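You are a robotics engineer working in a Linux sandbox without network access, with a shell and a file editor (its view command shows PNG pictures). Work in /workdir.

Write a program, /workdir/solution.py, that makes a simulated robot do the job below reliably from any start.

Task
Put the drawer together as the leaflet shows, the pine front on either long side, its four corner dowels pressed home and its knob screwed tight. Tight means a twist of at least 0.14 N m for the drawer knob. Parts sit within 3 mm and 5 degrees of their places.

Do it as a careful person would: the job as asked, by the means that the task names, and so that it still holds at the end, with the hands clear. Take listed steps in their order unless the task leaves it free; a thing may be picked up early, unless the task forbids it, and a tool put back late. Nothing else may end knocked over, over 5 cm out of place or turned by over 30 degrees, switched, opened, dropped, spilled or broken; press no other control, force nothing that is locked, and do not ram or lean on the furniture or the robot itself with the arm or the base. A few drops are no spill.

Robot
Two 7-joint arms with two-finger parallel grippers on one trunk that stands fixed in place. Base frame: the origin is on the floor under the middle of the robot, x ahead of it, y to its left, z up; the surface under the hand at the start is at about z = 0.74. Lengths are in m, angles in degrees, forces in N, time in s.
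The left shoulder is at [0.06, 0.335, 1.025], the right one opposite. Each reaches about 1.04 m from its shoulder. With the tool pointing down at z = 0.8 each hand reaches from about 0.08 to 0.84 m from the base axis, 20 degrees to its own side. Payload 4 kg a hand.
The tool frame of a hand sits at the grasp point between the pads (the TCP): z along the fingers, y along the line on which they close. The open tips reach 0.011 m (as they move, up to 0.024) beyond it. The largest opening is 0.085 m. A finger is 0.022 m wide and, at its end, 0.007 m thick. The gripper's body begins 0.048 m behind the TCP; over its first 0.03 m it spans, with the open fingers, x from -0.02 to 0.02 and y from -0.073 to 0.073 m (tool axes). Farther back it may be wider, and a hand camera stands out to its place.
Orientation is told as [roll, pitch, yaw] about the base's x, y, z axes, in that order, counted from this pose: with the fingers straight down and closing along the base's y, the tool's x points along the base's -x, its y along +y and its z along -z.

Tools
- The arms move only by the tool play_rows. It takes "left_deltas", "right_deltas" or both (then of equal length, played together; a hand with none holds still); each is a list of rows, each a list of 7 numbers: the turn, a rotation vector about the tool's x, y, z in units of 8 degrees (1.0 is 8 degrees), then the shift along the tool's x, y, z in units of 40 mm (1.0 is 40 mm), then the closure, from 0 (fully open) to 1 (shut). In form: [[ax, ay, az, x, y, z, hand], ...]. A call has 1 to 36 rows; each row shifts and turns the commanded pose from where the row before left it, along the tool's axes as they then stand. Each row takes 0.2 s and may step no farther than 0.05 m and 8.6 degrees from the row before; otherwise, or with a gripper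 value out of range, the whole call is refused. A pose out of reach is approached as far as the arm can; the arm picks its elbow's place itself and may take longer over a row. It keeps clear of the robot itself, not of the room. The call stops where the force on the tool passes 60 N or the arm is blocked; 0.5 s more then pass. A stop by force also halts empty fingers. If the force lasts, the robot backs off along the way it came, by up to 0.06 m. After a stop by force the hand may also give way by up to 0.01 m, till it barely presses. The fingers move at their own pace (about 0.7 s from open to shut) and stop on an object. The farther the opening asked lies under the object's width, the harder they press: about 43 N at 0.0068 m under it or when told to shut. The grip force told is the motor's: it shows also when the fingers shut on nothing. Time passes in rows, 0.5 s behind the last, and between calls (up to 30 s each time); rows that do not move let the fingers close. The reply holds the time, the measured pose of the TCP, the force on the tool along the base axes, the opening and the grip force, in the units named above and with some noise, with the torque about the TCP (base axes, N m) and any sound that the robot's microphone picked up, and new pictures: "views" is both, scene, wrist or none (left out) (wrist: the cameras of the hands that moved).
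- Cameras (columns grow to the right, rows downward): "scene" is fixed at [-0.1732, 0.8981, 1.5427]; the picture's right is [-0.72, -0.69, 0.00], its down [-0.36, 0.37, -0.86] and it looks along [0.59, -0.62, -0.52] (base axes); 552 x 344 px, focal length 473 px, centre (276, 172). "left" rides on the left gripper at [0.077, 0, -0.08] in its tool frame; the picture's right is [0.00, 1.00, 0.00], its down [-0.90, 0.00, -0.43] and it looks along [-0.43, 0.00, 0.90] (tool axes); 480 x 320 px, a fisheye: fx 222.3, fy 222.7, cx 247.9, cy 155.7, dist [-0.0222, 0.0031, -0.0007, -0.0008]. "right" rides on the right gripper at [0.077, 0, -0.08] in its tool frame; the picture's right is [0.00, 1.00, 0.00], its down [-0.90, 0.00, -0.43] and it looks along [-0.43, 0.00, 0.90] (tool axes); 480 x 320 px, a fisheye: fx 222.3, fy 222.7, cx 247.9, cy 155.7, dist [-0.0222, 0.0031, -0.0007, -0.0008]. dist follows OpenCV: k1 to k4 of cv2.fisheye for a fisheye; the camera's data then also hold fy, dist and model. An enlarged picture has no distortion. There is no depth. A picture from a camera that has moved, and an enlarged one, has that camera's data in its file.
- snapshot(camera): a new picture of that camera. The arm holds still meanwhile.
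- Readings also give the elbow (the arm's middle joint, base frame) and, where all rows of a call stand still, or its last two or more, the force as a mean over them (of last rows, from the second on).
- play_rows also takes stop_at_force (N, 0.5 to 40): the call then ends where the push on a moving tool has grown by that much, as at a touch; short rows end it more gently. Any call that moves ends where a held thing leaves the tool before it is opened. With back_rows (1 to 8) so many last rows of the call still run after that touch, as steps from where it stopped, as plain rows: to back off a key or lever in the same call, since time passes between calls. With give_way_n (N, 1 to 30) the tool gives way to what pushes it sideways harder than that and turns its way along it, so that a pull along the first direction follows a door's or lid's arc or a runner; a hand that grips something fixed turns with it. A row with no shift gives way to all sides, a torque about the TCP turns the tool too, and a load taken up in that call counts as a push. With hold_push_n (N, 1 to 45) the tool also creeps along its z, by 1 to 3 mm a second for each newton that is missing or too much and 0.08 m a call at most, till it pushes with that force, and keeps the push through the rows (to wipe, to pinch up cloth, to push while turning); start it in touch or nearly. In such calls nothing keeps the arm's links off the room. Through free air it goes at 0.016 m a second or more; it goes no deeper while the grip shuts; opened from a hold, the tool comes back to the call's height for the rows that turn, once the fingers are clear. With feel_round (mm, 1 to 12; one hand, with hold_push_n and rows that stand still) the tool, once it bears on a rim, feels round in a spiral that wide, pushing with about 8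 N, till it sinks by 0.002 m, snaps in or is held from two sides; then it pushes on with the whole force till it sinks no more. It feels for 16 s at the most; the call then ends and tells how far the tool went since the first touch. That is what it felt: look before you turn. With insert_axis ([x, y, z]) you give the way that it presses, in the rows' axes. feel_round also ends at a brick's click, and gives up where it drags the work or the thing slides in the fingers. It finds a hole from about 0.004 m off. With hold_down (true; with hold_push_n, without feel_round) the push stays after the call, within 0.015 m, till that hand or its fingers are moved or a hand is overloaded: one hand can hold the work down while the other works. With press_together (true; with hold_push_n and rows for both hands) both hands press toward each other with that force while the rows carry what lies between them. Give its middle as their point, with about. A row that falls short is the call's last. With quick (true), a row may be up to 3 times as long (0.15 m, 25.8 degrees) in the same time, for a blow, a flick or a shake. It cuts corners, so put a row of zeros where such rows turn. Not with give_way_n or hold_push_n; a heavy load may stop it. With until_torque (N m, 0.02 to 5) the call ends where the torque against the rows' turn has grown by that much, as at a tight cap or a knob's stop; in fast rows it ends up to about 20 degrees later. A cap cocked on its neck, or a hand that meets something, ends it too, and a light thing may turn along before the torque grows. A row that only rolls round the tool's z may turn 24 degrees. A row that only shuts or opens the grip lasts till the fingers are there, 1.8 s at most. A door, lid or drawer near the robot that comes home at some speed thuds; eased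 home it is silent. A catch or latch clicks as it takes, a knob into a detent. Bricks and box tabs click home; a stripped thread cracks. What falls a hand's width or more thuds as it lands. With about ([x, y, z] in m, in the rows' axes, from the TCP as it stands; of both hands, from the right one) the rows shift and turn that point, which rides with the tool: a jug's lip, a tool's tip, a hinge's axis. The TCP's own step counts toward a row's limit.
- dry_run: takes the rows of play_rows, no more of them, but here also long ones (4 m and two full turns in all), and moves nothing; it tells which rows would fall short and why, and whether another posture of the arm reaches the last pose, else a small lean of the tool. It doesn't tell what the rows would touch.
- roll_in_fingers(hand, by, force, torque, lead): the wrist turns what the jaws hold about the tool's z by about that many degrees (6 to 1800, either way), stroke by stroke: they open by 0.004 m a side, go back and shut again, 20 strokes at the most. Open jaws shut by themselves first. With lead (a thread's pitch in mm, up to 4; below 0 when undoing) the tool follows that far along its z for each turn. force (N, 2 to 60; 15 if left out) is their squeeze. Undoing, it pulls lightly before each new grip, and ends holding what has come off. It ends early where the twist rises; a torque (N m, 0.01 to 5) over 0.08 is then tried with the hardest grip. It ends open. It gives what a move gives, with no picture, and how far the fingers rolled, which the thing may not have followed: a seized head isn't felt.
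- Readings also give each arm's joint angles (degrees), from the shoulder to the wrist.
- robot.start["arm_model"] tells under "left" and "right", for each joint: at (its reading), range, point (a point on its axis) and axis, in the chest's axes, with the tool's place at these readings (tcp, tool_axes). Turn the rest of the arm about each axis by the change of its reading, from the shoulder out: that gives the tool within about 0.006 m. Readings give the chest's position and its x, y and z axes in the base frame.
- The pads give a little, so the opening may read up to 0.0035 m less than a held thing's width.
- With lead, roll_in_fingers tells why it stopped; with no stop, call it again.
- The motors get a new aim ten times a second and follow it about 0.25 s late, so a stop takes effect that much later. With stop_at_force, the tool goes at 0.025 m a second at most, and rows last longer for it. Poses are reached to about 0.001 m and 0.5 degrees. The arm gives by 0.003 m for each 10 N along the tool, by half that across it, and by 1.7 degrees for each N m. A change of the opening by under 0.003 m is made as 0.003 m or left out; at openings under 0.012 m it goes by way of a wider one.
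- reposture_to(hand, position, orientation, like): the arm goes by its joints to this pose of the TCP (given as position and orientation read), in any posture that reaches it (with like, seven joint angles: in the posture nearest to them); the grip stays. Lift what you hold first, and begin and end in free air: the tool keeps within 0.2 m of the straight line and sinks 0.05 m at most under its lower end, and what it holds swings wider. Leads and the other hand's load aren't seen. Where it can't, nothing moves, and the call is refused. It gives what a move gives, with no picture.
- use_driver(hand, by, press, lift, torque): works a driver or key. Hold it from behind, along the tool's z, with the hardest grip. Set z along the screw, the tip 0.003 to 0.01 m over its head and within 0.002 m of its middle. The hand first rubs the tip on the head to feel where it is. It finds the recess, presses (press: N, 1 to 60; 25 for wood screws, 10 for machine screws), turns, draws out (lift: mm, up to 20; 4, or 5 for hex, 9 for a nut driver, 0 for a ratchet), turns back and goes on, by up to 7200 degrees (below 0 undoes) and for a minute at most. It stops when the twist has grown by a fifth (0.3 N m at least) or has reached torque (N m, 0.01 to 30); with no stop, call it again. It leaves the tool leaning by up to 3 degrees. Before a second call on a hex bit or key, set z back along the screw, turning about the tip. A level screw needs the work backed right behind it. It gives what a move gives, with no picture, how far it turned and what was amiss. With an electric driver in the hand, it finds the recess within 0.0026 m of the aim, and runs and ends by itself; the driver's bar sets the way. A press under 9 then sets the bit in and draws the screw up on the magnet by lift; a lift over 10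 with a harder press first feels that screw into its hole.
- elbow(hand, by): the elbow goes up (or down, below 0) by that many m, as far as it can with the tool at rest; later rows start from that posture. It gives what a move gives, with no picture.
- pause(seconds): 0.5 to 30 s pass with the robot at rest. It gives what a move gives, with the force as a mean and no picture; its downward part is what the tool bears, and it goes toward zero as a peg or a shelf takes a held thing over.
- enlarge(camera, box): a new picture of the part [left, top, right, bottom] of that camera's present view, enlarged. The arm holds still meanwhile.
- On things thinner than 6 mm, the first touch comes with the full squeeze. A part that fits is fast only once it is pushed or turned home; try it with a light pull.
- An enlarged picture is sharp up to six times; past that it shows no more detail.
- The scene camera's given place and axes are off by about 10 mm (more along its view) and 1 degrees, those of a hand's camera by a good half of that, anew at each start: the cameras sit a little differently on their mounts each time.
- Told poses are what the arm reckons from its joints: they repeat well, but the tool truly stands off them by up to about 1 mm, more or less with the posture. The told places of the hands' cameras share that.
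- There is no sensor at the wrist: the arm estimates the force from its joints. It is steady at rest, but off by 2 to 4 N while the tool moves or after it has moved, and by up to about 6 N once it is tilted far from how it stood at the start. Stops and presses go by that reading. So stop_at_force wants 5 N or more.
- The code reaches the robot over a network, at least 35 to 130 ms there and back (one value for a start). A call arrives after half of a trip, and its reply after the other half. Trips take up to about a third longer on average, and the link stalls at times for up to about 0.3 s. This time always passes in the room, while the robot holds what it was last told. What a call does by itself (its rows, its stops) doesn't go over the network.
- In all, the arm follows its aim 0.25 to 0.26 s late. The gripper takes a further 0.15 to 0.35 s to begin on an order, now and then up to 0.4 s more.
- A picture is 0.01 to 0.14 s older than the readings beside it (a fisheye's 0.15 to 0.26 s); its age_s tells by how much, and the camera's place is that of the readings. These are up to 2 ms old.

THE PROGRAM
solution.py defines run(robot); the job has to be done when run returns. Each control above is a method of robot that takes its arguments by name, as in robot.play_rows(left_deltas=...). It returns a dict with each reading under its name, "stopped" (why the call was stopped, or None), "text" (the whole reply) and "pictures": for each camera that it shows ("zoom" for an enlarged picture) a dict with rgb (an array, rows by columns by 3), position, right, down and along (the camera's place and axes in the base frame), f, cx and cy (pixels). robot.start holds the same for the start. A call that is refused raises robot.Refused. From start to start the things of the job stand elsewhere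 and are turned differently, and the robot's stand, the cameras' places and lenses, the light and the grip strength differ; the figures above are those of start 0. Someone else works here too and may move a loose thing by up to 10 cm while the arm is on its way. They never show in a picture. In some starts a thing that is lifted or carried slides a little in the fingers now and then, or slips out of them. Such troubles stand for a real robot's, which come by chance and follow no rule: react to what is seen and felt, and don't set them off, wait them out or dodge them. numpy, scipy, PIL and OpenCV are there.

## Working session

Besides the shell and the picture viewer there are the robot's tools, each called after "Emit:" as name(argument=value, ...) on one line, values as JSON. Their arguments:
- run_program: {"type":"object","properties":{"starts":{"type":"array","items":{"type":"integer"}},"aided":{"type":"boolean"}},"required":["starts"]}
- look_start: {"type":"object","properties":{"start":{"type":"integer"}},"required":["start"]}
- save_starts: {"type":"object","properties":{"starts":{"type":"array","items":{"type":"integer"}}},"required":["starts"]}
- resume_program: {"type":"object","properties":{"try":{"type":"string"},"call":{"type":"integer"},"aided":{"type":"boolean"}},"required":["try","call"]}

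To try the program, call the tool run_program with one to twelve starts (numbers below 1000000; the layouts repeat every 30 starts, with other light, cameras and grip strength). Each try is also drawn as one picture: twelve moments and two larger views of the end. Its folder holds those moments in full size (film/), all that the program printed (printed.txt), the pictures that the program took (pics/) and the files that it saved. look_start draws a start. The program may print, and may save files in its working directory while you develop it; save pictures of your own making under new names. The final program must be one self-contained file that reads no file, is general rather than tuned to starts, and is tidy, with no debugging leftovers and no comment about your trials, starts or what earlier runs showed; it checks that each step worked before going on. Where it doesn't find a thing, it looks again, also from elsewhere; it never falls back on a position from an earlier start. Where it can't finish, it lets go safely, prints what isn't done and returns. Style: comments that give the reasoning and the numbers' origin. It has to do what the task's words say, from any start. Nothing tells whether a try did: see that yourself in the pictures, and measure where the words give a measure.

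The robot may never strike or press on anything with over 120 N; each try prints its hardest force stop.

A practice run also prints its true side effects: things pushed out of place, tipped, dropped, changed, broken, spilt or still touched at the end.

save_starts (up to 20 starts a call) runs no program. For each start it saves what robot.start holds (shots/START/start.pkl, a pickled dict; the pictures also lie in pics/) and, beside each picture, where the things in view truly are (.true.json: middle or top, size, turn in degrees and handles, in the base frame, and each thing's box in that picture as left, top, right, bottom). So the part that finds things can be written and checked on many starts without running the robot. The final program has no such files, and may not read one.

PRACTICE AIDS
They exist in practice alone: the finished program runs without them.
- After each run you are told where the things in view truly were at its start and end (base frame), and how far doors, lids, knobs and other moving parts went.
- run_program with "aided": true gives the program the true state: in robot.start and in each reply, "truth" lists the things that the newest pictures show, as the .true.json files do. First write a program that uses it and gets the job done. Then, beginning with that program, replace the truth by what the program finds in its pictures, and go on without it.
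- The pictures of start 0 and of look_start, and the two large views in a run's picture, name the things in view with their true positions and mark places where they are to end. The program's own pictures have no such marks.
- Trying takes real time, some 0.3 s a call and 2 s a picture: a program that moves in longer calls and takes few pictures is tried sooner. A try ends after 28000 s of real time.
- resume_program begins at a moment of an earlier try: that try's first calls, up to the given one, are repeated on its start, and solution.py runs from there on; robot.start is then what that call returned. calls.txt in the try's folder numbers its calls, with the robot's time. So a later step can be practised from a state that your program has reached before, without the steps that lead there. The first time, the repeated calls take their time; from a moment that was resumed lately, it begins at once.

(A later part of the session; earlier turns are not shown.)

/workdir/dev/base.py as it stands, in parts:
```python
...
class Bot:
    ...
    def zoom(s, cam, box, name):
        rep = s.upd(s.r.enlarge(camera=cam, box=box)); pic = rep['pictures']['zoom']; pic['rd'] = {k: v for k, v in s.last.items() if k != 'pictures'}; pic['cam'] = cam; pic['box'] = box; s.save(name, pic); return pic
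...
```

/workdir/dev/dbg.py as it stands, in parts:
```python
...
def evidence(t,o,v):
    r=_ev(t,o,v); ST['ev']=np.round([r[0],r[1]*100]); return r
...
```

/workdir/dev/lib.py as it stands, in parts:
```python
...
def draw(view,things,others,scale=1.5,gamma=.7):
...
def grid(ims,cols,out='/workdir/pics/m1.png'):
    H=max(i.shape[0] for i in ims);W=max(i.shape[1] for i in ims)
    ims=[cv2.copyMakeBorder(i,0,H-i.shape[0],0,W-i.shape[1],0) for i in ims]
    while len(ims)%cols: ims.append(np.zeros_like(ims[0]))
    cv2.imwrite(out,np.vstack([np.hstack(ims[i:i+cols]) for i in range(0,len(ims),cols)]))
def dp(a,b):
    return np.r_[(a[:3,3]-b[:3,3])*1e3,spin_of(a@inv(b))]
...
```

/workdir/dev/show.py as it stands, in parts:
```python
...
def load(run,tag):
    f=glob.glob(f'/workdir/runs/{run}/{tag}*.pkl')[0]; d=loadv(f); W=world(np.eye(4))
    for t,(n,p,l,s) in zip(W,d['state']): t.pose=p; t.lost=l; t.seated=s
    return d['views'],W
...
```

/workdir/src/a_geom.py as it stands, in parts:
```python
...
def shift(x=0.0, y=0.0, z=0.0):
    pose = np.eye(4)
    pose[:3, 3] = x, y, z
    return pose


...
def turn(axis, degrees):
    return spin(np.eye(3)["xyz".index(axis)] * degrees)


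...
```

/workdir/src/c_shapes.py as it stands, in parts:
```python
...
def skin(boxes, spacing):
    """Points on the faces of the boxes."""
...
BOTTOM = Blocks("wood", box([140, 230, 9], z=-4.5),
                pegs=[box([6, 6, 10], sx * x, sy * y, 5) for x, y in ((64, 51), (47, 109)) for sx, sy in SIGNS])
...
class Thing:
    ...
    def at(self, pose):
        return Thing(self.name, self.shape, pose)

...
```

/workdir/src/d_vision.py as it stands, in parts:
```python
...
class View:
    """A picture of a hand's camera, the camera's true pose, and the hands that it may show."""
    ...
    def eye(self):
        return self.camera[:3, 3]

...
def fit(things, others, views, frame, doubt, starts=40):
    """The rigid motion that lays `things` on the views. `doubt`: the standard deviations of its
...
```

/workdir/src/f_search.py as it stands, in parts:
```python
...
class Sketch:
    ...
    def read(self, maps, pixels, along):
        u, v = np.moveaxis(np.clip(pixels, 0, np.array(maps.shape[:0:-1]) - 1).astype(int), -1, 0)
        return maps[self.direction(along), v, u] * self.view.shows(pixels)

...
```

View /workdir/pics/m1.png

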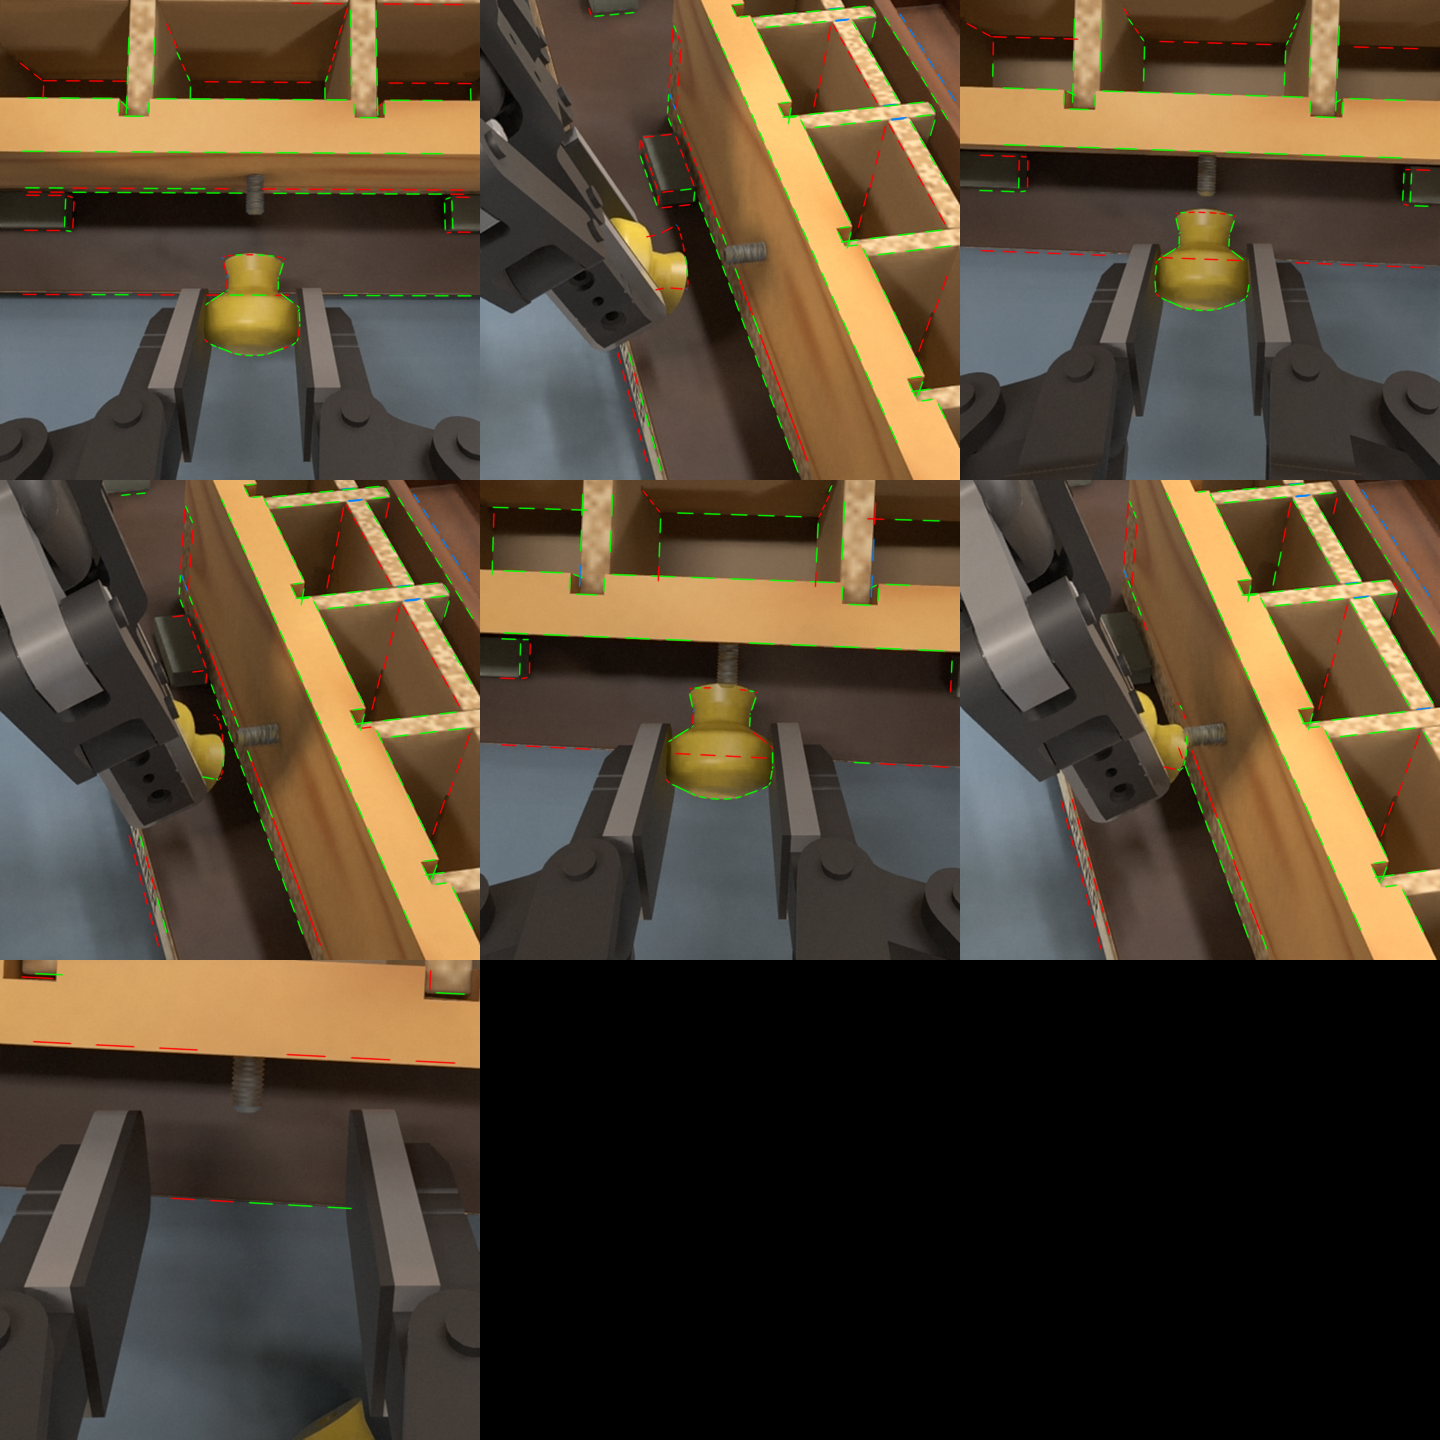

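Emit:
run_program(starts=[181,185,189,190,191,194,197,198,199,200,202,203])

```text
start 181: the program ran to its end; ended at 76 s after 28 calls; force stops 0; side effects: none; picture: runs/048_start181/film.png
truly, at the start (base frame, m): drawer side middle [0.75, 0.375, 0.782], turned -90.0 degrees; drawer side middle [0.75, 0.327, 0.782], turned 90.0 degrees; drawer back middle [0.67, -0.18, 0.782], turned 0.0 degrees; pine drawer front middle [0.67, -0.25, 0.779], turned 0.0 degrees; long divider middle [0.67, -0.1, 0.78], turned 0.0 degrees; long divider middle [0.67, -0.138, 0.78], turned 0.0 degrees; short divider middle [0.585, 0.375, 0.78], turned -90.0 degrees; short divider middle [0.585, 0.337, 0.78], turned -90.0 degrees; short divider middle [0.585, 0.299, 0.78], turned -90.0 degrees; short divider middle [0.585, 0.261, 0.78], turned -90.0 degrees; pencil trough middle [0.757, 0.038, 0.764], turned 88.0 degrees; drawer knob middle [0.589, 0.229, 0.767], turned 77.0 degrees; drawer bottom middle [0.615, 0.06, 0.764], turned -90.0 degrees; drawer board middle [0.67, 0.06, 0.756], turned -90.0 degrees
truly, at the end (base frame, m): drawer side middle [0.75, 0.375, 0.782], turned -90.0 degrees; drawer side middle [0.75, 0.327, 0.782], turned 90.0 degrees; drawer back middle [0.67, -0.18, 0.782], turned 0.0 degrees; pine drawer front middle [0.67, -0.25, 0.779], turned 0.0 degrees; long divider middle [0.67, -0.1, 0.78], turned 0.0 degrees; long divider middle [0.67, -0.138, 0.78], turned 0.0 degrees; short divider middle [0.585, 0.375, 0.78], turned -90.0 degrees; short divider middle [0.585, 0.337, 0.78], turned -90.0 degrees; short divider middle [0.585, 0.299, 0.78], turned -90.0 degrees; short divider middle [0.585, 0.261, 0.78], turned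 -90.0 degrees; pencil trough middle [0.757, 0.038, 0.764], turned 88.0 degrees; drawer knob middle [0.589, 0.229, 0.767], turned 77.0 degrees; walnut dowel middle [0.715, 0.234, 0.78], turned -90.0 degrees; drawer bottom middle [0.615, 0.06, 0.764], turned -90.0 degrees; drawer board middle [0.67, 0.06, 0.756], turned -90.0 degrees; drawer leaflet middle [0.96, 0.108, 0.873], turned -88.0 degrees
Stopped: the cameras could not be calibrated.
Not done: right side, left side, back, front, dowel 1, dowel 2, dowel 3, dowel 4, long divider 1, long divider 2, short divider 1, short divider 2, short divider 3, short divider 4, trough, knob.

start 185: the program ran to its end; ended at 1393 s after 640 calls; force stops 0; side effects: none; picture: runs/048_start185/film.png
truly, at the start (base frame, m): drawer side middle [0.75, 0.325, 0.782], turned -90.0 degrees; drawer side middle [0.75, 0.277, 0.782], turned 90.0 degrees; drawer back middle [0.67, -0.23, 0.782], turned 0.0 degrees; pine drawer front middle [0.67, -0.3, 0.779], turned 0.0 degrees; long divider middle [0.67, -0.15, 0.78], turned 0.0 degrees; long divider middle [0.67, -0.188, 0.78], turned 0.0 degrees; short divider middle [0.585, 0.325, 0.78], turned -90.0 degrees; short divider middle [0.585, 0.287, 0.78], turned -90.0 degrees; short divider middle [0.585, 0.249, 0.78], turned -90.0 degrees; short divider middle [0.585, 0.211, 0.78], turned -90.0 degrees; pencil trough middle [0.762, 0.03, 0.764], turned 71.0 degrees; drawer knob middle [0.533, 0.158, 0.767], turned -109.0 degrees; drawer bottom middle [0.615, 0.01, 0.764], turned -90.0 degrees; drawer board middle [0.67, 0.01, 0.756], turned -90.0 degrees
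truly, at the end (base frame, m): drawer side middle [0.614, 0.119, 0.788], turned -90.0 degrees; drawer side middle [0.616, -0.099, 0.788], turned 91.0 degrees; drawer back middle [0.679, 0.011, 0.788], turned 91.0 degrees; pine drawer front middle [0.545, 0.01, 0.788], turned -90.0 degrees; long divider middle [0.645, 0.01, 0.786], turned 91.0 degrees; long divider middle [0.585, 0.009, 0.786], turned 91.0 degrees; short divider middle [0.614, 0.086, 0.786], turned -89.0 degrees; short divider middle [0.615, 0.036, 0.786], turned -89.0 degrees; short divider middle [0.615, -0.016, 0.786], turned -89.0 degrees; short divider middle [0.616, -0.066, 0.786], turned -89.0 degrees; pencil trough middle [0.615, 0.011, 0.801], turned 91.0 degrees; drawer knob middle [0.533, 0.009, 0.788], turned 90.0 degrees; walnut dowel middle [0.55, 0.119, 0.792], turned -127.0 degrees; walnut dowel middle [0.678, 0.119, 0.792], turned -132.0 degrees; walnut dowel middle [0.552, -0.099, 0.792], turned -135.0 degrees; walnut dowel middle [0.68, -0.099, 0.792], turned -80.0 degrees
The drawer is assembled.

start 189: the program ran to its end; ended at 1369 s after 665 calls; force stops 0; side effects: none; picture: runs/048_start189/film.png
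truly, at the start (base frame, m): drawer side middle [0.7, 0.325, 0.782], turned -90.0 degrees; drawer side middle [0.7, 0.277, 0.782], turned 90.0 degrees; drawer back middle [0.62, -0.23, 0.782], turned 0.0 degrees; pine drawer front middle [0.62, -0.3, 0.779], turned 0.0 degrees; long divider middle [0.62, -0.15, 0.78], turned 0.0 degrees; long divider middle [0.62, -0.188, 0.78], turned 0.0 degrees; short divider middle [0.535, 0.325, 0.78], turned -90.0 degrees; short divider middle [0.535, 0.287, 0.78], turned -90.0 degrees; short divider middle [0.535, 0.249, 0.78], turned -90.0 degrees; short divider middle [0.535, 0.211, 0.78], turned -90.0 degrees; pencil trough middle [0.715, 0.01, 0.764], turned -90.0 degrees; drawer knob middle [0.51, 0.157, 0.767], turned 65.0 degrees; walnut dowel middle [0.665, 0.222, 0.78], turned -90.0 degrees; walnut dowel middle [0.715, 0.222, 0.78], turned -90.0 degrees; walnut dowel middle [0.665, 0.184, 0.78], turned -90.0 degrees; walnut dowel middle [0.715, 0.184, 0.78], turned -90.0 degrees
truly, at the end (base frame, m): drawer side middle [0.564, 0.119, 0.788], turned -90.0 degrees; drawer side middle [0.566, -0.099, 0.788], turned 90.0 degrees; drawer back middle [0.629, 0.011, 0.788], turned 90.0 degrees; pine drawer front middle [0.495, 0.009, 0.788], turned -90.0 degrees; long divider middle [0.595, 0.01, 0.786], turned 91.0 degrees; long divider middle [0.535, 0.009, 0.786], turned 91.0 degrees; short divider middle [0.564, 0.086, 0.786], turned -89.0 degrees; short divider middle [0.565, 0.036, 0.786], turned -89.0 degrees; short divider middle [0.566, -0.016, 0.786], turned -89.0 degrees; short divider middle [0.566, -0.066, 0.786], turned -89.0 degrees; pencil trough middle [0.565, 0.011, 0.801], turned -89.0 degrees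; drawer knob middle [0.483, 0.009, 0.788], turned -90.0 degrees; walnut dowel middle [0.5, 0.118, 0.792], turned -146.0 degrees; walnut dowel middle [0.628, 0.119, 0.792], turned -132.0 degrees; walnut dowel middle [0.502, -0.1, 0.792], turned 132.0 degrees; walnut dowel middle [0.63, -0.099, 0.792], turned -135.0 degrees
Trying again: the left hand was stopped: stopped in row 1 (left hand): the held thing left the tool; the commanded pose is now the measured one.
The drawer is assembled.

start 190: the program ran to its end; ended at 1330 s after 619 calls; force stops 0; side effects: none; picture: runs/048_start190/film.png
truly, at the start (base frame, m): drawer side middle [0.75, 0.325, 0.782], turned -90.0 degrees; drawer side middle [0.75, 0.277, 0.782], turned 90.0 degrees; drawer back middle [0.67, -0.23, 0.782], turned 0.0 degrees; pine drawer front middle [0.67, -0.3, 0.779], turned 0.0 degrees; long divider middle [0.67, -0.15, 0.78], turned 0.0 degrees; long divider middle [0.67, -0.188, 0.78], turned 0.0 degrees; short divider middle [0.585, 0.325, 0.78], turned -90.0 degrees; short divider middle [0.585, 0.287, 0.78], turned -90.0 degrees; short divider middle [0.585, 0.249, 0.78], turned -90.0 degrees; short divider middle [0.585, 0.211, 0.78], turned -90.0 degrees; pencil trough middle [0.765, 0.01, 0.764], turned -90.0 degrees; drawer knob middle [0.545, 0.17, 0.767], turned -90.0 degrees; walnut dowel middle [0.715, 0.222, 0.78], turned -90.0 degrees; walnut dowel middle [0.765, 0.222, 0.78], turned -90.0 degrees; walnut dowel middle [0.715, 0.184, 0.78], turned -90.0 degrees; walnut dowel middle [0.765, 0.184, 0.78], turned -90.0 degrees
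truly, at the end (base frame, m): drawer side middle [0.614, 0.119, 0.788], turned -90.0 degrees; drawer side middle [0.616, -0.099, 0.788], turned 90.0 degrees; drawer back middle [0.679, 0.01, 0.788], turned 91.0 degrees; pine drawer front middle [0.545, 0.009, 0.788], turned -90.0 degrees; long divider middle [0.645, 0.01, 0.786], turned 91.0 degrees; long divider middle [0.585, 0.009, 0.786], turned 91.0 degrees; short divider middle [0.614, 0.086, 0.786], turned -89.0 degrees; short divider middle [0.615, 0.036, 0.786], turned -89.0 degrees; short divider middle [0.615, -0.016, 0.786], turned -89.0 degrees; short divider middle [0.616, -0.066, 0.786], turned -89.0 degrees; pencil trough middle [0.615, 0.01, 0.801], turned -89.0 degrees; drawer knob middle [0.533, 0.009, 0.788], turned -90.0 degrees; walnut dowel middle [0.55, 0.118, 0.792], turned -127.0 degrees; walnut dowel middle [0.678, 0.119, 0.792], turned -125.0 degrees; walnut dowel middle [0.552, -0.1, 0.792], turned -126.0 degrees; walnut dowel middle [0.68, -0.099, 0.792], turned -145.0 degrees
The drawer is assembled.

start 191: the program ran to its end; ended at 1462 s after 695 calls; force stops 0; side effects: none; picture: runs/048_start191/film.png
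truly, at the start (base frame, m): drawer side middle [0.7, 0.325, 0.782], turned -90.0 degrees; drawer side middle [0.7, 0.277, 0.782], turned 90.0 degrees; drawer back middle [0.62, -0.23, 0.782], turned 0.0 degrees; pine drawer front middle [0.62, -0.3, 0.779], turned 0.0 degrees; long divider middle [0.62, -0.15, 0.78], turned 0.0 degrees; long divider middle [0.62, -0.188, 0.78], turned 0.0 degrees; short divider middle [0.535, 0.325, 0.78], turned -90.0 degrees; short divider middle [0.535, 0.287, 0.78], turned -90.0 degrees; short divider middle [0.535, 0.249, 0.78], turned -90.0 degrees; short divider middle [0.535, 0.211, 0.78], turned -90.0 degrees; pencil trough middle [0.692, 0.025, 0.764], turned 102.0 degrees; drawer knob middle [0.495, 0.17, 0.767], turned -90.0 degrees; walnut dowel middle [0.665, 0.222, 0.78], turned -90.0 degrees; walnut dowel middle [0.715, 0.222, 0.78], turned -90.0 degrees; walnut dowel middle [0.665, 0.184, 0.78], turned -90.0 degrees; drawer bottom middle [0.565, 0.01, 0.764], turned -90.0 degrees
truly, at the end (base frame, m): drawer side middle [0.565, 0.119, 0.788], turned -90.0 degrees; drawer side middle [0.566, -0.099, 0.788], turned 90.0 degrees; drawer back middle [0.629, 0.01, 0.788], turned 90.0 degrees; pine drawer front middle [0.496, 0.01, 0.788], turned -90.0 degrees; long divider middle [0.596, 0.01, 0.786], turned 90.0 degrees; long divider middle [0.536, 0.01, 0.786], turned 90.0 degrees; short divider middle [0.565, 0.086, 0.786], turned -90.0 degrees; short divider middle [0.565, 0.036, 0.786], turned -90.0 degrees; short divider middle [0.565, -0.016, 0.786], turned -90.0 degrees; short divider middle [0.566, -0.066, 0.786], turned -90.0 degrees; pencil trough middle [0.566, 0.01, 0.801], turned 91.0 degrees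; drawer knob middle [0.483, 0.01, 0.788], turned -90.0 degrees; walnut dowel middle [0.501, 0.119, 0.792], turned -169.0 degrees; walnut dowel middle [0.629, 0.119, 0.792], turned -127.0 degrees; walnut dowel middle [0.502, -0.099, 0.792], turned 131.0 degrees; walnut dowel middle [0.63, -0.099, 0.792], turned -151.0 degrees
Trying again: the left hand was stopped: stopped in row 1 (left hand): the held thing left the tool; the commanded pose is now the measured one.
Trying again: the left hand was stopped: stopped in row 1 (right hand): the held thing left the tool; the commanded pose is now the measured one.
Trying again: the knob has moved.
The drawer is assembled.

start 194: the program ran to its end; ended at 1299 s after 630 calls; force stops 0; side effects: none; picture: runs/048_start194/film.png
truly, at the start (base frame, m): drawer side middle [0.75, 0.375, 0.782], turned -90.0 degrees; drawer side middle [0.75, 0.327, 0.782], turned 90.0 degrees; drawer back middle [0.67, -0.18, 0.782], turned 0.0 degrees; pine drawer front middle [0.67, -0.25, 0.779], turned 0.0 degrees; long divider middle [0.67, -0.1, 0.78], turned 0.0 degrees; long divider middle [0.67, -0.138, 0.78], turned 0.0 degrees; short divider middle [0.585, 0.375, 0.78], turned -90.0 degrees; short divider middle [0.585, 0.337, 0.78], turned -90.0 degrees; short divider middle [0.585, 0.299, 0.78], turned -90.0 degrees; short divider middle [0.585, 0.261, 0.78], turned -90.0 degrees; pencil trough middle [0.746, 0.021, 0.764], turned 99.0 degrees; drawer knob middle [0.545, 0.22, 0.767], turned -90.0 degrees; walnut dowel middle [0.715, 0.272, 0.78], turned -90.0 degrees; walnut dowel middle [0.765, 0.272, 0.78], turned -90.0 degrees; walnut dowel middle [0.715, 0.234, 0.78], turned -90.0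 degrees; walnut dowel middle [0.765, 0.234, 0.78], turned -90.0 degrees
truly, at the end (base frame, m): drawer side middle [0.614, 0.169, 0.788], turned -90.0 degrees; drawer side middle [0.616, -0.049, 0.788], turned 91.0 degrees; drawer back middle [0.679, 0.06, 0.788], turned 91.0 degrees; pine drawer front middle [0.545, 0.059, 0.788], turned -90.0 degrees; long divider middle [0.645, 0.06, 0.786], turned 91.0 degrees; long divider middle [0.585, 0.059, 0.786], turned 91.0 degrees; short divider middle [0.614, 0.136, 0.786], turned -89.0 degrees; short divider middle [0.615, 0.086, 0.786], turned -89.0 degrees; short divider middle [0.616, 0.034, 0.786], turned -89.0 degrees; short divider middle [0.616, -0.016, 0.786], turned -89.0 degrees; pencil trough middle [0.615, 0.06, 0.801], turned 91.0 degrees; drawer knob middle [0.533, 0.059, 0.788], turned -90.0 degrees; walnut dowel middle [0.55, 0.168, 0.792], turned 165.0 degrees; walnut dowel middle [0.678, 0.169, 0.792], turned -56.0 degrees; walnut dowel middle [0.552, -0.05, 0.792], turned -148.0 degrees; walnut dowel middle [0.68, -0.049, 0.792], turned -101.0 degrees
The drawer is assembled.

start 197: the program ran to its end; ended at 1376 s after 664 calls; force stops 0; side effects: none; picture: runs/048_start197/film.png
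truly, at the start (base frame, m): drawer side middle [0.75, 0.325, 0.782], turned -90.0 degrees; drawer side middle [0.75, 0.277, 0.782], turned 90.0 degrees; drawer back middle [0.67, -0.23, 0.782], turned 0.0 degrees; pine drawer front middle [0.67, -0.3, 0.779], turned 0.0 degrees; long divider middle [0.67, -0.15, 0.78], turned 0.0 degrees; long divider middle [0.67, -0.188, 0.78], turned 0.0 degrees; short divider middle [0.585, 0.325, 0.78], turned -90.0 degrees; short divider middle [0.585, 0.287, 0.78], turned -90.0 degrees; short divider middle [0.585, 0.249, 0.78], turned -90.0 degrees; short divider middle [0.585, 0.211, 0.78], turned -90.0 degrees; pencil trough middle [0.765, 0.01, 0.764], turned -90.0 degrees; drawer knob middle [0.545, 0.17, 0.767], turned -90.0 degrees; walnut dowel middle [0.715, 0.222, 0.78], turned -90.0 degrees; walnut dowel middle [0.715, 0.184, 0.78], turned -90.0 degrees; drawer bottom middle [0.615, 0.01, 0.764], turned -90.0 degrees; drawer board middle [0.67, 0.01, 0.756], turned -90.0 degrees
truly, at the end (base frame, m): drawer side middle [0.615, 0.119, 0.788], turned -90.0 degrees; drawer side middle [0.615, -0.099, 0.788], turned 90.0 degrees; drawer back middle [0.679, 0.01, 0.788], turned 90.0 degrees; pine drawer front middle [0.545, 0.01, 0.788], turned -90.0 degrees; long divider middle [0.645, 0.01, 0.786], turned 90.0 degrees; long divider middle [0.585, 0.01, 0.786], turned 90.0 degrees; short divider middle [0.615, 0.086, 0.786], turned -90.0 degrees; short divider middle [0.615, 0.036, 0.786], turned -90.0 degrees; short divider middle [0.615, -0.016, 0.786], turned -90.0 degrees; short divider middle [0.615, -0.066, 0.786], turned -90.0 degrees; pencil trough middle [0.615, 0.011, 0.801], turned -90.0 degrees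; drawer knob middle [0.532, 0.01, 0.788], turned -88.0 degrees; walnut dowel middle [0.551, 0.119, 0.792], turned -141.0 degrees; walnut dowel middle [0.679, 0.119, 0.792], turned -124.0 degrees; walnut dowel middle [0.551, -0.099, 0.792], turned -127.0 degrees; walnut dowel middle [0.679, -0.099, 0.792], turned -100.0 degrees
Trying again: the left hand was stopped: stopped in row 1 (right hand): the held thing left the tool; the commanded pose is now the measured one.
Trying again: the short divider 1 is not in its place.
The drawer is assembled.

start 198: the program ran to its end; ended at 1381 s after 661 calls; force stops 0; side effects: none; picture: runs/048_start198/film.png
truly, at the start (base frame, m): drawer side middle [0.7, 0.275, 0.782], turned -90.0 degrees; drawer side middle [0.7, 0.227, 0.782], turned 90.0 degrees; drawer back middle [0.62, -0.28, 0.782], turned 0.0 degrees; pine drawer front middle [0.62, -0.35, 0.779], turned 0.0 degrees; long divider middle [0.62, -0.2, 0.78], turned 0.0 degrees; long divider middle [0.62, -0.238, 0.78], turned 0.0 degrees; short divider middle [0.535, 0.275, 0.78], turned -90.0 degrees; short divider middle [0.535, 0.237, 0.78], turned -90.0 degrees; short divider middle [0.535, 0.199, 0.78], turned -90.0 degrees; short divider middle [0.535, 0.161, 0.78], turned -90.0 degrees; pencil trough middle [0.745, -0.074, 0.764], turned -87.0 degrees; drawer knob middle [0.495, 0.12, 0.767], turned -90.0 degrees; walnut dowel middle [0.665, 0.172, 0.78], turned -90.0 degrees; walnut dowel middle [0.715, 0.172, 0.78], turned -90.0 degrees; walnut dowel middle [0.665, 0.134, 0.78], turned -90.0 degrees; walnut dowel middle [0.715, 0.134, 0.78], turned -90.0 degrees
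truly, at the end (base frame, m): drawer side middle [0.564, 0.069, 0.788], turned -90.0 degrees; drawer side middle [0.566, -0.149, 0.788], turned 91.0 degrees; drawer back middle [0.629, -0.04, 0.788], turned 90.0 degrees; pine drawer front middle [0.495, -0.041, 0.788], turned -90.0 degrees; long divider middle [0.595, -0.04, 0.786], turned 91.0 degrees; long divider middle [0.535, -0.041, 0.786], turned 91.0 degrees; short divider middle [0.564, 0.036, 0.786], turned -89.0 degrees; short divider middle [0.565, -0.014, 0.786], turned -89.0 degrees; short divider middle [0.565, -0.066, 0.786], turned -89.0 degrees; short divider middle [0.566, -0.116, 0.786], turned -89.0 degrees; pencil trough middle [0.565, -0.041, 0.801], turned -89.0 degrees; drawer knob middle [0.483, -0.041, 0.788], turned 90.0 degrees; walnut dowel middle [0.5, 0.068, 0.792], turned -50.0 degrees; walnut dowel middle [0.628, 0.069, 0.792], turned -133.0 degrees; walnut dowel middle [0.502, -0.15, 0.792], turned 146.0 degrees; walnut dowel middle [0.63, -0.149, 0.792], turned -100.0 degrees
The drawer is assembled.

start 199: the program ran to its end; ended at 1276 s after 621 calls; force stops 0; side effects: none; picture: runs/048_start199/film.png
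truly, at the start (base frame, m): drawer side middle [0.75, 0.425, 0.782], turned -90.0 degrees; drawer side middle [0.75, 0.377, 0.782], turned 90.0 degrees; drawer back middle [0.67, -0.13, 0.782], turned 0.0 degrees; pine drawer front middle [0.67, -0.2, 0.779], turned 0.0 degrees; long divider middle [0.67, -0.05, 0.78], turned 0.0 degrees; long divider middle [0.67, -0.088, 0.78], turned 0.0 degrees; short divider middle [0.585, 0.425, 0.78], turned -90.0 degrees; short divider middle [0.585, 0.387, 0.78], turned -90.0 degrees; short divider middle [0.585, 0.349, 0.78], turned -90.0 degrees; short divider middle [0.585, 0.311, 0.78], turned -90.0 degrees; pencil trough middle [0.782, 0.104, 0.764], turned -106.0 degrees; drawer knob middle [0.586, 0.272, 0.767], turned -96.0 degrees; walnut dowel middle [0.715, 0.322, 0.78], turned -90.0 degrees; walnut dowel middle [0.715, 0.284, 0.78], turned -90.0 degrees; walnut dowel middle [0.765, 0.284, 0.78], turned -90.0 degrees; drawer bottom middle [0.615, 0.11, 0.764], turned -90.0 degrees
truly, at the end (base frame, m): drawer side middle [0.615, 0.219, 0.788], turned -90.0 degrees; drawer side middle [0.615, 0.001, 0.788], turned 90.0 degrees; drawer back middle [0.679, 0.11, 0.788], turned 90.0 degrees; pine drawer front middle [0.545, 0.11, 0.788], turned -90.0 degrees; long divider middle [0.645, 0.11, 0.786], turned -90.0 degrees; long divider middle [0.585, 0.109, 0.786], turned 90.0 degrees; short divider middle [0.615, 0.186, 0.786], turned -90.0 degrees; short divider middle [0.615, 0.136, 0.786], turned -90.0 degrees; short divider middle [0.615, 0.084, 0.786], turned -90.0 degrees; short divider middle [0.615, 0.034, 0.786], turned -90.0 degrees; pencil trough middle [0.615, 0.109, 0.801], turned -90.0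 degrees; drawer knob middle [0.533, 0.11, 0.788], turned 90.0 degrees; walnut dowel middle [0.551, 0.219, 0.792], turned 172.0 degrees; walnut dowel middle [0.679, 0.219, 0.792], turned -148.0 degrees; walnut dowel middle [0.551, 0.001, 0.792], turned 171.0 degrees; walnut dowel middle [0.679, 0.001, 0.792], turned -133.0 degrees
The drawer is assembled.

start 200: the program ran to its end; ended at 1328 s after 649 calls; force stops 0; side effects: none; picture: runs/048_start200/film.png
truly, at the start (base frame, m): drawer side middle [0.75, 0.325, 0.782], turned -90.0 degrees; drawer side middle [0.75, 0.277, 0.782], turned 90.0 degrees; drawer back middle [0.67, -0.23, 0.782], turned 0.0 degrees; pine drawer front middle [0.67, -0.3, 0.779], turned 0.0 degrees; long divider middle [0.67, -0.15, 0.78], turned 0.0 degrees; long divider middle [0.67, -0.188, 0.78], turned 0.0 degrees; short divider middle [0.585, 0.325, 0.78], turned -90.0 degrees; short divider middle [0.585, 0.287, 0.78], turned -90.0 degrees; short divider middle [0.585, 0.249, 0.78], turned -90.0 degrees; short divider middle [0.585, 0.211, 0.78], turned -90.0 degrees; pencil trough middle [0.765, 0.01, 0.764], turned -90.0 degrees; drawer knob middle [0.545, 0.17, 0.767], turned -90.0 degrees; drawer bottom middle [0.615, 0.01, 0.764], turned -90.0 degrees; drawer board middle [0.67, 0.01, 0.756], turned -90.0 degrees
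truly, at the end (base frame, m): drawer side middle [0.615, 0.118, 0.788], turned -90.0 degrees; drawer side middle [0.616, -0.1, 0.788], turned 90.0 degrees; drawer back middle [0.679, 0.01, 0.788], turned 90.0 degrees; pine drawer front middle [0.546, 0.009, 0.788], turned -90.0 degrees; long divider middle [0.645, 0.009, 0.786], turned 90.0 degrees; long divider middle [0.585, 0.009, 0.786], turned 90.0 degrees; short divider middle [0.615, 0.086, 0.786], turned -90.0 degrees; short divider middle [0.615, 0.036, 0.786], turned -90.0 degrees; short divider middle [0.616, -0.016, 0.786], turned -90.0 degrees; short divider middle [0.616, -0.066, 0.786], turned -90.0 degrees; pencil trough middle [0.615, 0.01, 0.801], turned -90.0 degrees; drawer knob middle [0.533, 0.009, 0.788], turned 90.0 degrees; walnut dowel middle [0.551, 0.118, 0.792], turned -29.0 degrees; walnut dowel middle [0.679, 0.119, 0.792], turned -56.0 degrees; walnut dowel middle [0.552, -0.1, 0.792], turned -126.0 degrees; walnut dowel middle [0.68, -0.099, 0.792], turned -146.0 degrees
Trying again: the left hand was stopped: stopped in row 1 (left hand): the held thing left the tool; the commanded pose is now the measured one.
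The drawer is assembled.

start 202: the program ran to its end; ended at 1519 s after 693 calls; force stops 0; side effects: none; picture: runs/048_start202/film.png
truly, at the start (base frame, m): drawer side middle [0.75, 0.325, 0.782], turned -90.0 degrees; drawer side middle [0.75, 0.277, 0.782], turned 90.0 degrees; drawer back middle [0.67, -0.23, 0.782], turned 0.0 degrees; pine drawer front middle [0.67, -0.3, 0.779], turned 0.0 degrees; long divider middle [0.67, -0.15, 0.78], turned 0.0 degrees; long divider middle [0.67, -0.188, 0.78], turned 0.0 degrees; short divider middle [0.585, 0.325, 0.78], turned -90.0 degrees; short divider middle [0.585, 0.287, 0.78], turned -90.0 degrees; short divider middle [0.585, 0.249, 0.78], turned -90.0 degrees; short divider middle [0.585, 0.211, 0.78], turned -90.0 degrees; pencil trough middle [0.774, -0.022, 0.764], turned -104.0 degrees; drawer knob middle [0.599, 0.162, 0.767], turned -152.0 degrees; drawer bottom middle [0.615, 0.01, 0.764], turned -90.0 degrees; drawer board middle [0.67, 0.01, 0.756], turned -90.0 degrees
truly, at the end (base frame, m): drawer side middle [0.615, 0.118, 0.788], turned -90.0 degrees; drawer side middle [0.616, -0.1, 0.788], turned 90.0 degrees; drawer back middle [0.679, 0.01, 0.788], turned 90.0 degrees; pine drawer front middle [0.546, 0.009, 0.788], turned -90.0 degrees; long divider middle [0.646, 0.009, 0.786], turned 90.0 degrees; long divider middle [0.586, 0.009, 0.786], turned 90.0 degrees; short divider middle [0.615, 0.086, 0.786], turned -90.0 degrees; short divider middle [0.615, 0.036, 0.786], turned -90.0 degrees; short divider middle [0.616, -0.016, 0.786], turned -90.0 degrees; short divider middle [0.616, -0.066, 0.786], turned -90.0 degrees; pencil trough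 middle [0.616, 0.01, 0.801], turned -90.0 degrees; drawer knob middle [0.533, 0.009, 0.788], turned 90.0 degrees; walnut dowel middle [0.551, 0.118, 0.792], turned 180.0 degrees; walnut dowel middle [0.679, 0.119, 0.792], turned -130.0 degrees; walnut dowel middle [0.552, -0.1, 0.792], turned -152.0 degrees; walnut dowel middle [0.68, -0.099, 0.792], turned -129.0 degrees
Trying again: the left hand was stopped: stopped in row 13 (left hand): the held thing left the tool; the commanded pose is now the measured one.
Trying again: the right hand was stopped: stopped in row 13 (right hand): the held thing left the tool; the commanded pose is now the measured one.
The drawer is assembled.

start 203: the program ran to its end; ended at 1351 s after 670 calls; force stops 0; side effects: none; picture: runs/048_start203/film.png
truly, at the start (base frame, m): drawer side middle [0.75, 0.325, 0.782], turned -90.0 degrees; drawer side middle [0.75, 0.277, 0.782], turned 90.0 degrees; drawer back middle [0.67, -0.23, 0.782], turned 0.0 degrees; pine drawer front middle [0.67, -0.3, 0.779], turned 0.0 degrees; long divider middle [0.67, -0.15, 0.78], turned 0.0 degrees; long divider middle [0.67, -0.188, 0.78], turned 0.0 degrees; short divider middle [0.585, 0.325, 0.78], turned -90.0 degrees; short divider middle [0.585, 0.287, 0.78], turned -90.0 degrees; short divider middle [0.585, 0.249, 0.78], turned -90.0 degrees; short divider middle [0.585, 0.211, 0.78], turned -90.0 degrees; pencil trough middle [0.765, 0.01, 0.764], turned -90.0 degrees; drawer knob middle [0.545, 0.17, 0.767], turned -90.0 degrees; drawer bottom middle [0.615, 0.01, 0.764], turned -90.0 degrees; drawer board middle [0.67, 0.01, 0.756], turned -90.0 degrees
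truly, at the end (base frame, m): drawer side middle [0.615, 0.119, 0.788], turned -90.0 degrees; drawer side middle [0.615, -0.099, 0.788], turned 90.0 degrees; drawer back middle [0.679, 0.01, 0.788], turned 90.0 degrees; pine drawer front middle [0.545, 0.01, 0.788], turned -90.0 degrees; long divider middle [0.645, 0.01, 0.786], turned 90.0 degrees; long divider middle [0.585, 0.009, 0.786], turned 90.0 degrees; short divider middle [0.615, 0.086, 0.786], turned -90.0 degrees; short divider middle [0.615, 0.036, 0.786], turned -90.0 degrees; short divider middle [0.615, -0.016, 0.786], turned -90.0 degrees; short divider middle [0.615, -0.066, 0.786], turned -90.0 degrees; pencil trough middle [0.615, 0.01, 0.801], turned -89.0 degrees; drawer knob middle [0.533, 0.01, 0.788], turned -90.0 degrees; walnut dowel middle [0.551, 0.119, 0.792], turned -125.0 degrees; walnut dowel middle [0.679, 0.119, 0.792], turned -127.0 degrees; walnut dowel middle [0.551, -0.099, 0.792], turned -168.0 degrees; walnut dowel middle [0.679, -0.099, 0.792], turned -133.0 degrees
The drawer is assembled.
```

```bash
cd /workdir; cat runs/048_start181/log.txt | cut -c1-200; ls runs/048_start181/pics | grep -v json | tr '\n' ' '; cut -c1-110 runs/048_start181/calls.txt | head -30; cat dev/lib.py | head -60
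```

```text
[28 75s 56r] cal [626.5  61.2 764. ] x[100   0   0] z[  0   0 100] 0.26595281140659055 [0. 0. 0. 0. 0. 0. 0.] [0. 0. 0. 0. 0. 0. 0.]
[28 75s 56r] END
000_left.png 000_right.png 000_scene.png 005_right.png 007_zoom.png 010_zoom.png 014_zoom.png 018_zoom.png 022_zoom.png 025_zoom.png 029_zoom.png 033_zoom.png 036_zoom.png 039_zoom.png 1 6.1 s play_rows
2 12.8 s play_rows
3 12.9 s snapshot
4 16.6 s play_rows
5 16.7 s enlarge
6 20.9 s play_rows
7 21.0 s enlarge
8 25.1 s play_rows
9 27.9 s elbow
10 28.1 s enlarge
11 32.5 s play_rows
12 37.4 s elbow
13 37.5 s enlarge
14 42.5 s play_rows
15 46.1 s play_rows
16 46.3 s enlarge
17 50.3 s play_rows
18 50.4 s enlarge
19 53.9 s play_rows
20 56.4 s elbow
21 56.6 s enlarge
22 62.8 s play_rows
23 67.7 s elbow
24 67.8 s enlarge
25 71.2 s play_rows
26 71.3 s enlarge
27 75.1 s play_rows
28 75.4 s enlarge
import glob,pickle,time,json,sys
for f in sorted(glob.glob(__import__('os').environ.get('SRC','/workdir/src')+'/*.py')): exec(compile(open(f).read(),f,'exec'))
np.set_printoptions(precision=2,suppress=True,linewidth=200)
def draw(view,things,others,scale=1.5,gamma=.7):
    im=cv2.resize((255*(view.image[:,:,::-1]/255)**gamma).astype(np.uint8),None,fx=scale,fy=scale,interpolation=cv2.INTER_CUBIC)
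    e=Edges(view,things,others); z=np.zeros(len(e.weight))
    if len(z):
        a=agreement(z,*e.measure(z+3),z+1)[0]
        for m,t,k,w in zip(e.middle,e.along,a,e.weight):
            p,q=[tuple(int(x) for x in ((m+s*t)*scale-.5)*16) for s in(-.3,.3)]
            cv2.line(im,p,q,(0,255,0) if k>.5 else (255,128,0) if w<.3 else (0,0,255),1,cv2.LINE_AA,4)
    return im
def grid(ims,cols,out='/workdir/pics/m1.png'):
    H=max(i.shape[0] for i in ims);W=max(i.shape[1] for i in ims)
    ims=[cv2.copyMakeBorder(i,0,H-i.shape[0],0,W-i.shape[1],0) for i in ims]
    while len(ims)%cols: ims.append(np.zeros_like(ims[0]))
    cv2.imwrite(out,np.vstack([np.hstack(ims[i:i+cols]) for i in range(0,len(ims),cols)]))
def dp(a,b):
    return np.r_[(a[:3,3]-b[:3,3])*1e3,spin_of(a@inv(b))]
def unflat(d):
    v=View.__new__(View); v.picture=d['picture']; v.camera=d['camera']; v.tool=d['tool']; v.name=d['name']; v.truth=d['truth']; v.raw_camera=d.get('raw_camera')
    v.image=v.picture['rgb'].astype(np.float32); v.hands=[Thing('h',hull_at(w),p) for p,w in d['hands']]; return v
def loadv(f):
    d=pickle.load(open(f,'rb')); d['views']=[unflat(v) for v in d['views']]; return d
def world(D,truth=()):
    P=kit()
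    for p in P:
        p.pose=D@p.slot
        for t in truth:
            if p.name in('trough','knob','back') and p.name in t['name']: p.pose=shift(*t['centre'])@turn('z',t['yaw'])
    return [Thing('board',BOARD,D),Thing('racks',RACKS,D),Thing('bottom',BOTTOM,D)]+P
```

```bash
cd /workdir && cat runs/048_start181/pics/007_zoom.json | cut -c1-600; echo; cat > /tmp/v1.py <<'EOF'
exec(open('/workdir/dev/lib.py').read())
fs=sorted(glob.glob('/workdir/runs/048_start181/pics/0*[1-9]_*.png')+glob.glob('/workdir/runs/048_start181/pics/010_*.png'))
grid([cv2.resize(cv2.imread(f),None,fx=.8,fy=.8) for f in fs],4)
EOF
python3 /tmp/v1.py
```

```text
{"position": [0.6487, 0.0766, 1.0321], "right": [0.57, -0.8216, 0.0005], "down": [-0.7993, -0.5544, 0.2323], "along": [-0.1906, -0.1328, -0.9727], "f": 300.8, "cx": 243.5, "cy": 317.3, "age_s": 0.191}
```

View /workdir/pics/m1.png

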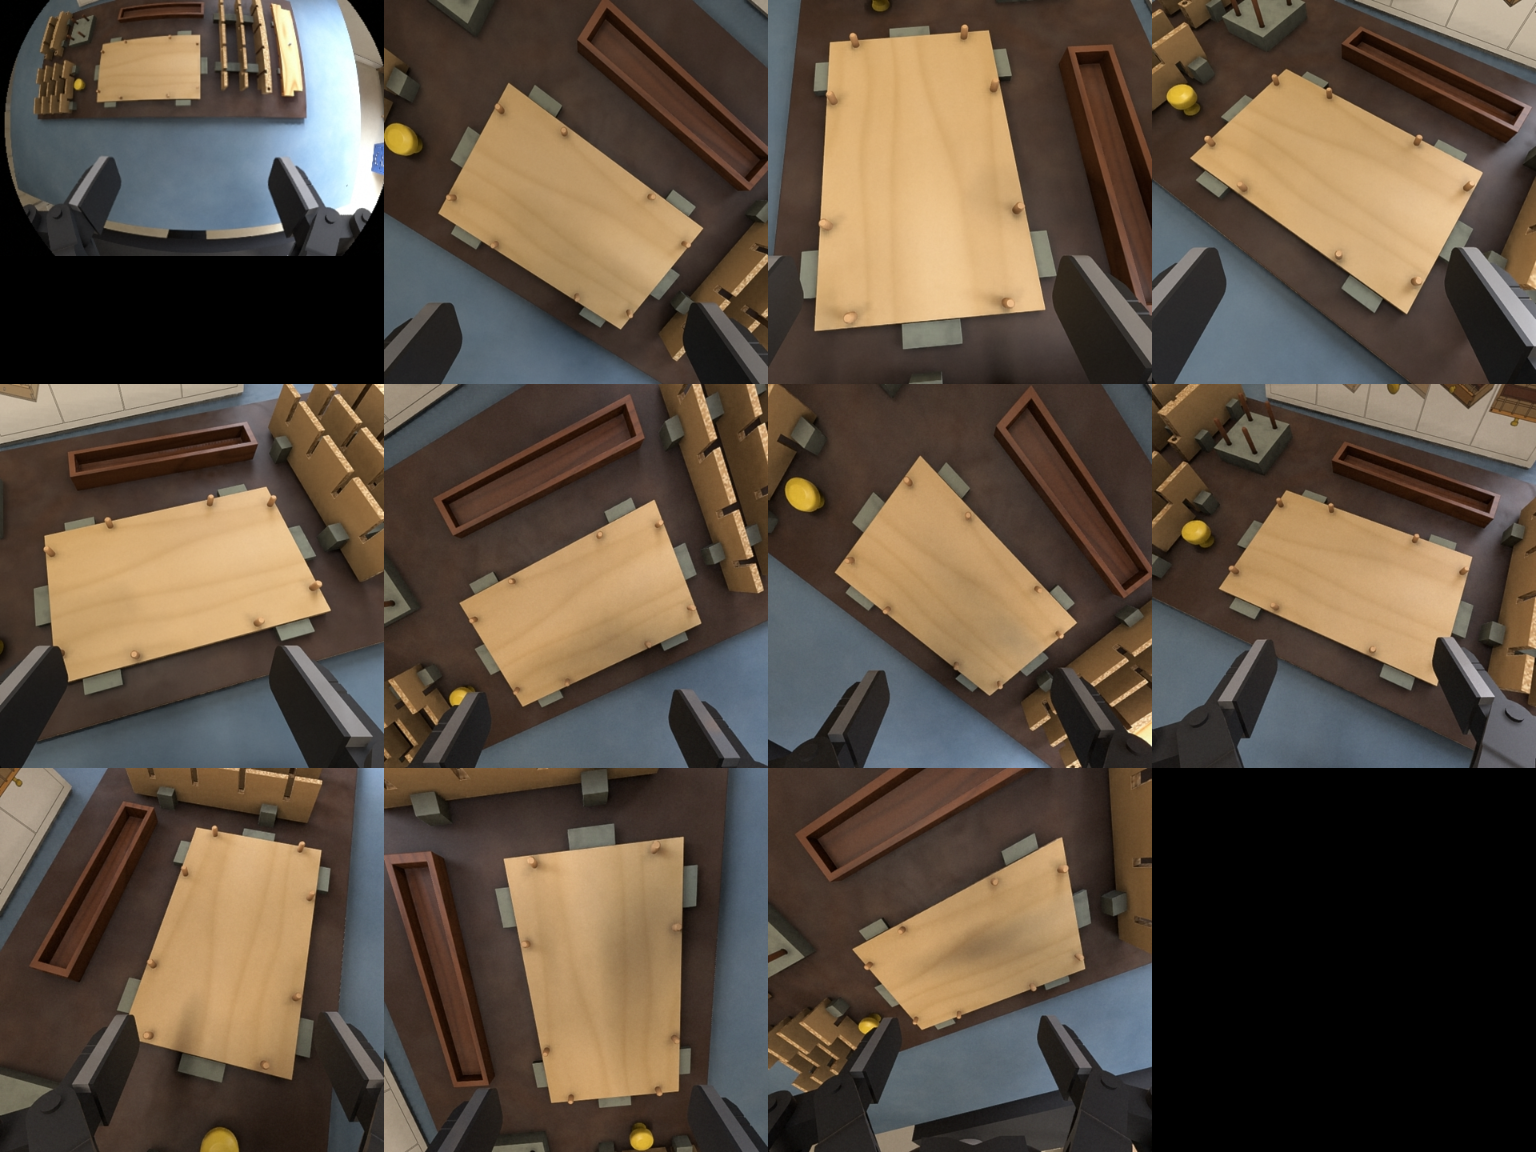

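```bash
cd /workdir && cat > dev/t60.py <<'EOF'
exec(open('/workdir/dev/lib.py').read())
def jview(f):
    d=json.load(open(f[:-4]+'.json')); d['rgb']=cv2.imread(f)[:,:,::-1].copy()
    v=View.__new__(View); v.picture=d; v.image=d['rgb'].astype(np.float32); v.name=f[-12:]
    u,_,w=np.linalg.svd(np.c_[d['right'],d['down'],d['along']]); v.camera=np.eye(4); v.camera[:3,:3]=u@w; v.camera[:3,3]=d['position']; v.hands=[]
    return v
if __name__=='__main__' and 't60' in sys.argv[0]:
    B=Thing('bottom',BOTTOM,shift(.6265,.0612,.764)@turn('z',.27))
    corners = skin(BOTTOM.bounds[None] * [1, 1, 0], 1.0)
    nudges = np.array([shift(x, y) for x, y in itertools.product((-0.016, 0, 0.016), repeat=2)])
    ims=[]
    for f in sorted(glob.glob('/workdir/runs/048_start181/pics/*zoom.png')):
        view=jview(f); doubt=6
        poses = [fit([B.at(g)], [], [view], g @ shift(*corners.mean(0)), [doubt] * 3 + [doubt / 7.5] * 2 + [doubt / 5], 60) @ g for g in nudges @ B.pose]
        ev=[evidence([B.at(p)],[],[view]) for p in poses]; k=int(np.argmax([e[1] for e in ev]))
        print(f[-12:],np.round(ev[k],2),dp(poses[k],shift(.615,.06,.764)),np.round([e[1] for e in ev],2))
        ims.append(draw(view,[B.at(poses[k])],[],.8,1))
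    grid(ims,4)
EOF
python3 dev/t60.py
```

```text
007_zoom.png [88.88  0.98] [ 9.65  8.97 22.99 -0.12 -0.46  0.26] [0.49 0.5  0.5  0.67 0.98 0.98 0.51 0.51 0.51]
010_zoom.png [89.95  0.51] [ 8.57 -3.73 -0.56  0.24  0.07 -0.11] [0.5  0.5  0.46 0.51 0.51 0.47 0.29 0.28 0.26]
014_zoom.png [120.03   0.61] [-1.08 -6.92 -3.35  0.05 -1.57  0.02] [0.61 0.6  0.54 0.61 0.6  0.54 0.41 0.41 0.34]
018_zoom.png [108.63   0.52] [  1.02 -16.07   2.57   0.03  -0.67   0.03] [0.52 0.47 0.5  0.52 0.5  0.5  0.4  0.38 0.38]
022_zoom.png [88.71  0.98] [-0.35  0.26  1.22  0.41 -0.28  0.59] [0.98 0.98 0.67 0.67 0.98 0.67 0.33 0.33 0.2 ]
025_zoom.png [96.54  0.96] [-0.86 -0.37  1.5   0.52  0.27  0.54] [0.96 0.96 0.7  0.69 0.96 0.66 0.33 0.33 0.23]
029_zoom.png [119.74   0.9 ] [-1.77 -1.66  0.54  0.38 -0.16  0.74] [0.9  0.9  0.7  0.69 0.9  0.7  0.37 0.42 0.28]
033_zoom.png [90.03  0.93] [-0.24  1.2   0.55 -0.11 -0.12  0.76] [0.93 0.93 0.61 0.65 0.93 0.61 0.24 0.44 0.41]
036_zoom.png [88.95  0.98] [-0.01 -0.26  1.06 -0.12 -0.45  0.5 ] [0.98 0.98 0.64 0.67 0.98 0.64 0.33 0.33 0.28]
039_zoom.png [113.71   0.92] [-0.64 -0.36  1.01  0.65 -0.36  0.41] [0.92 0.92 0.71 0.69 0.92 0.71 0.32 0.32 0.22]
```

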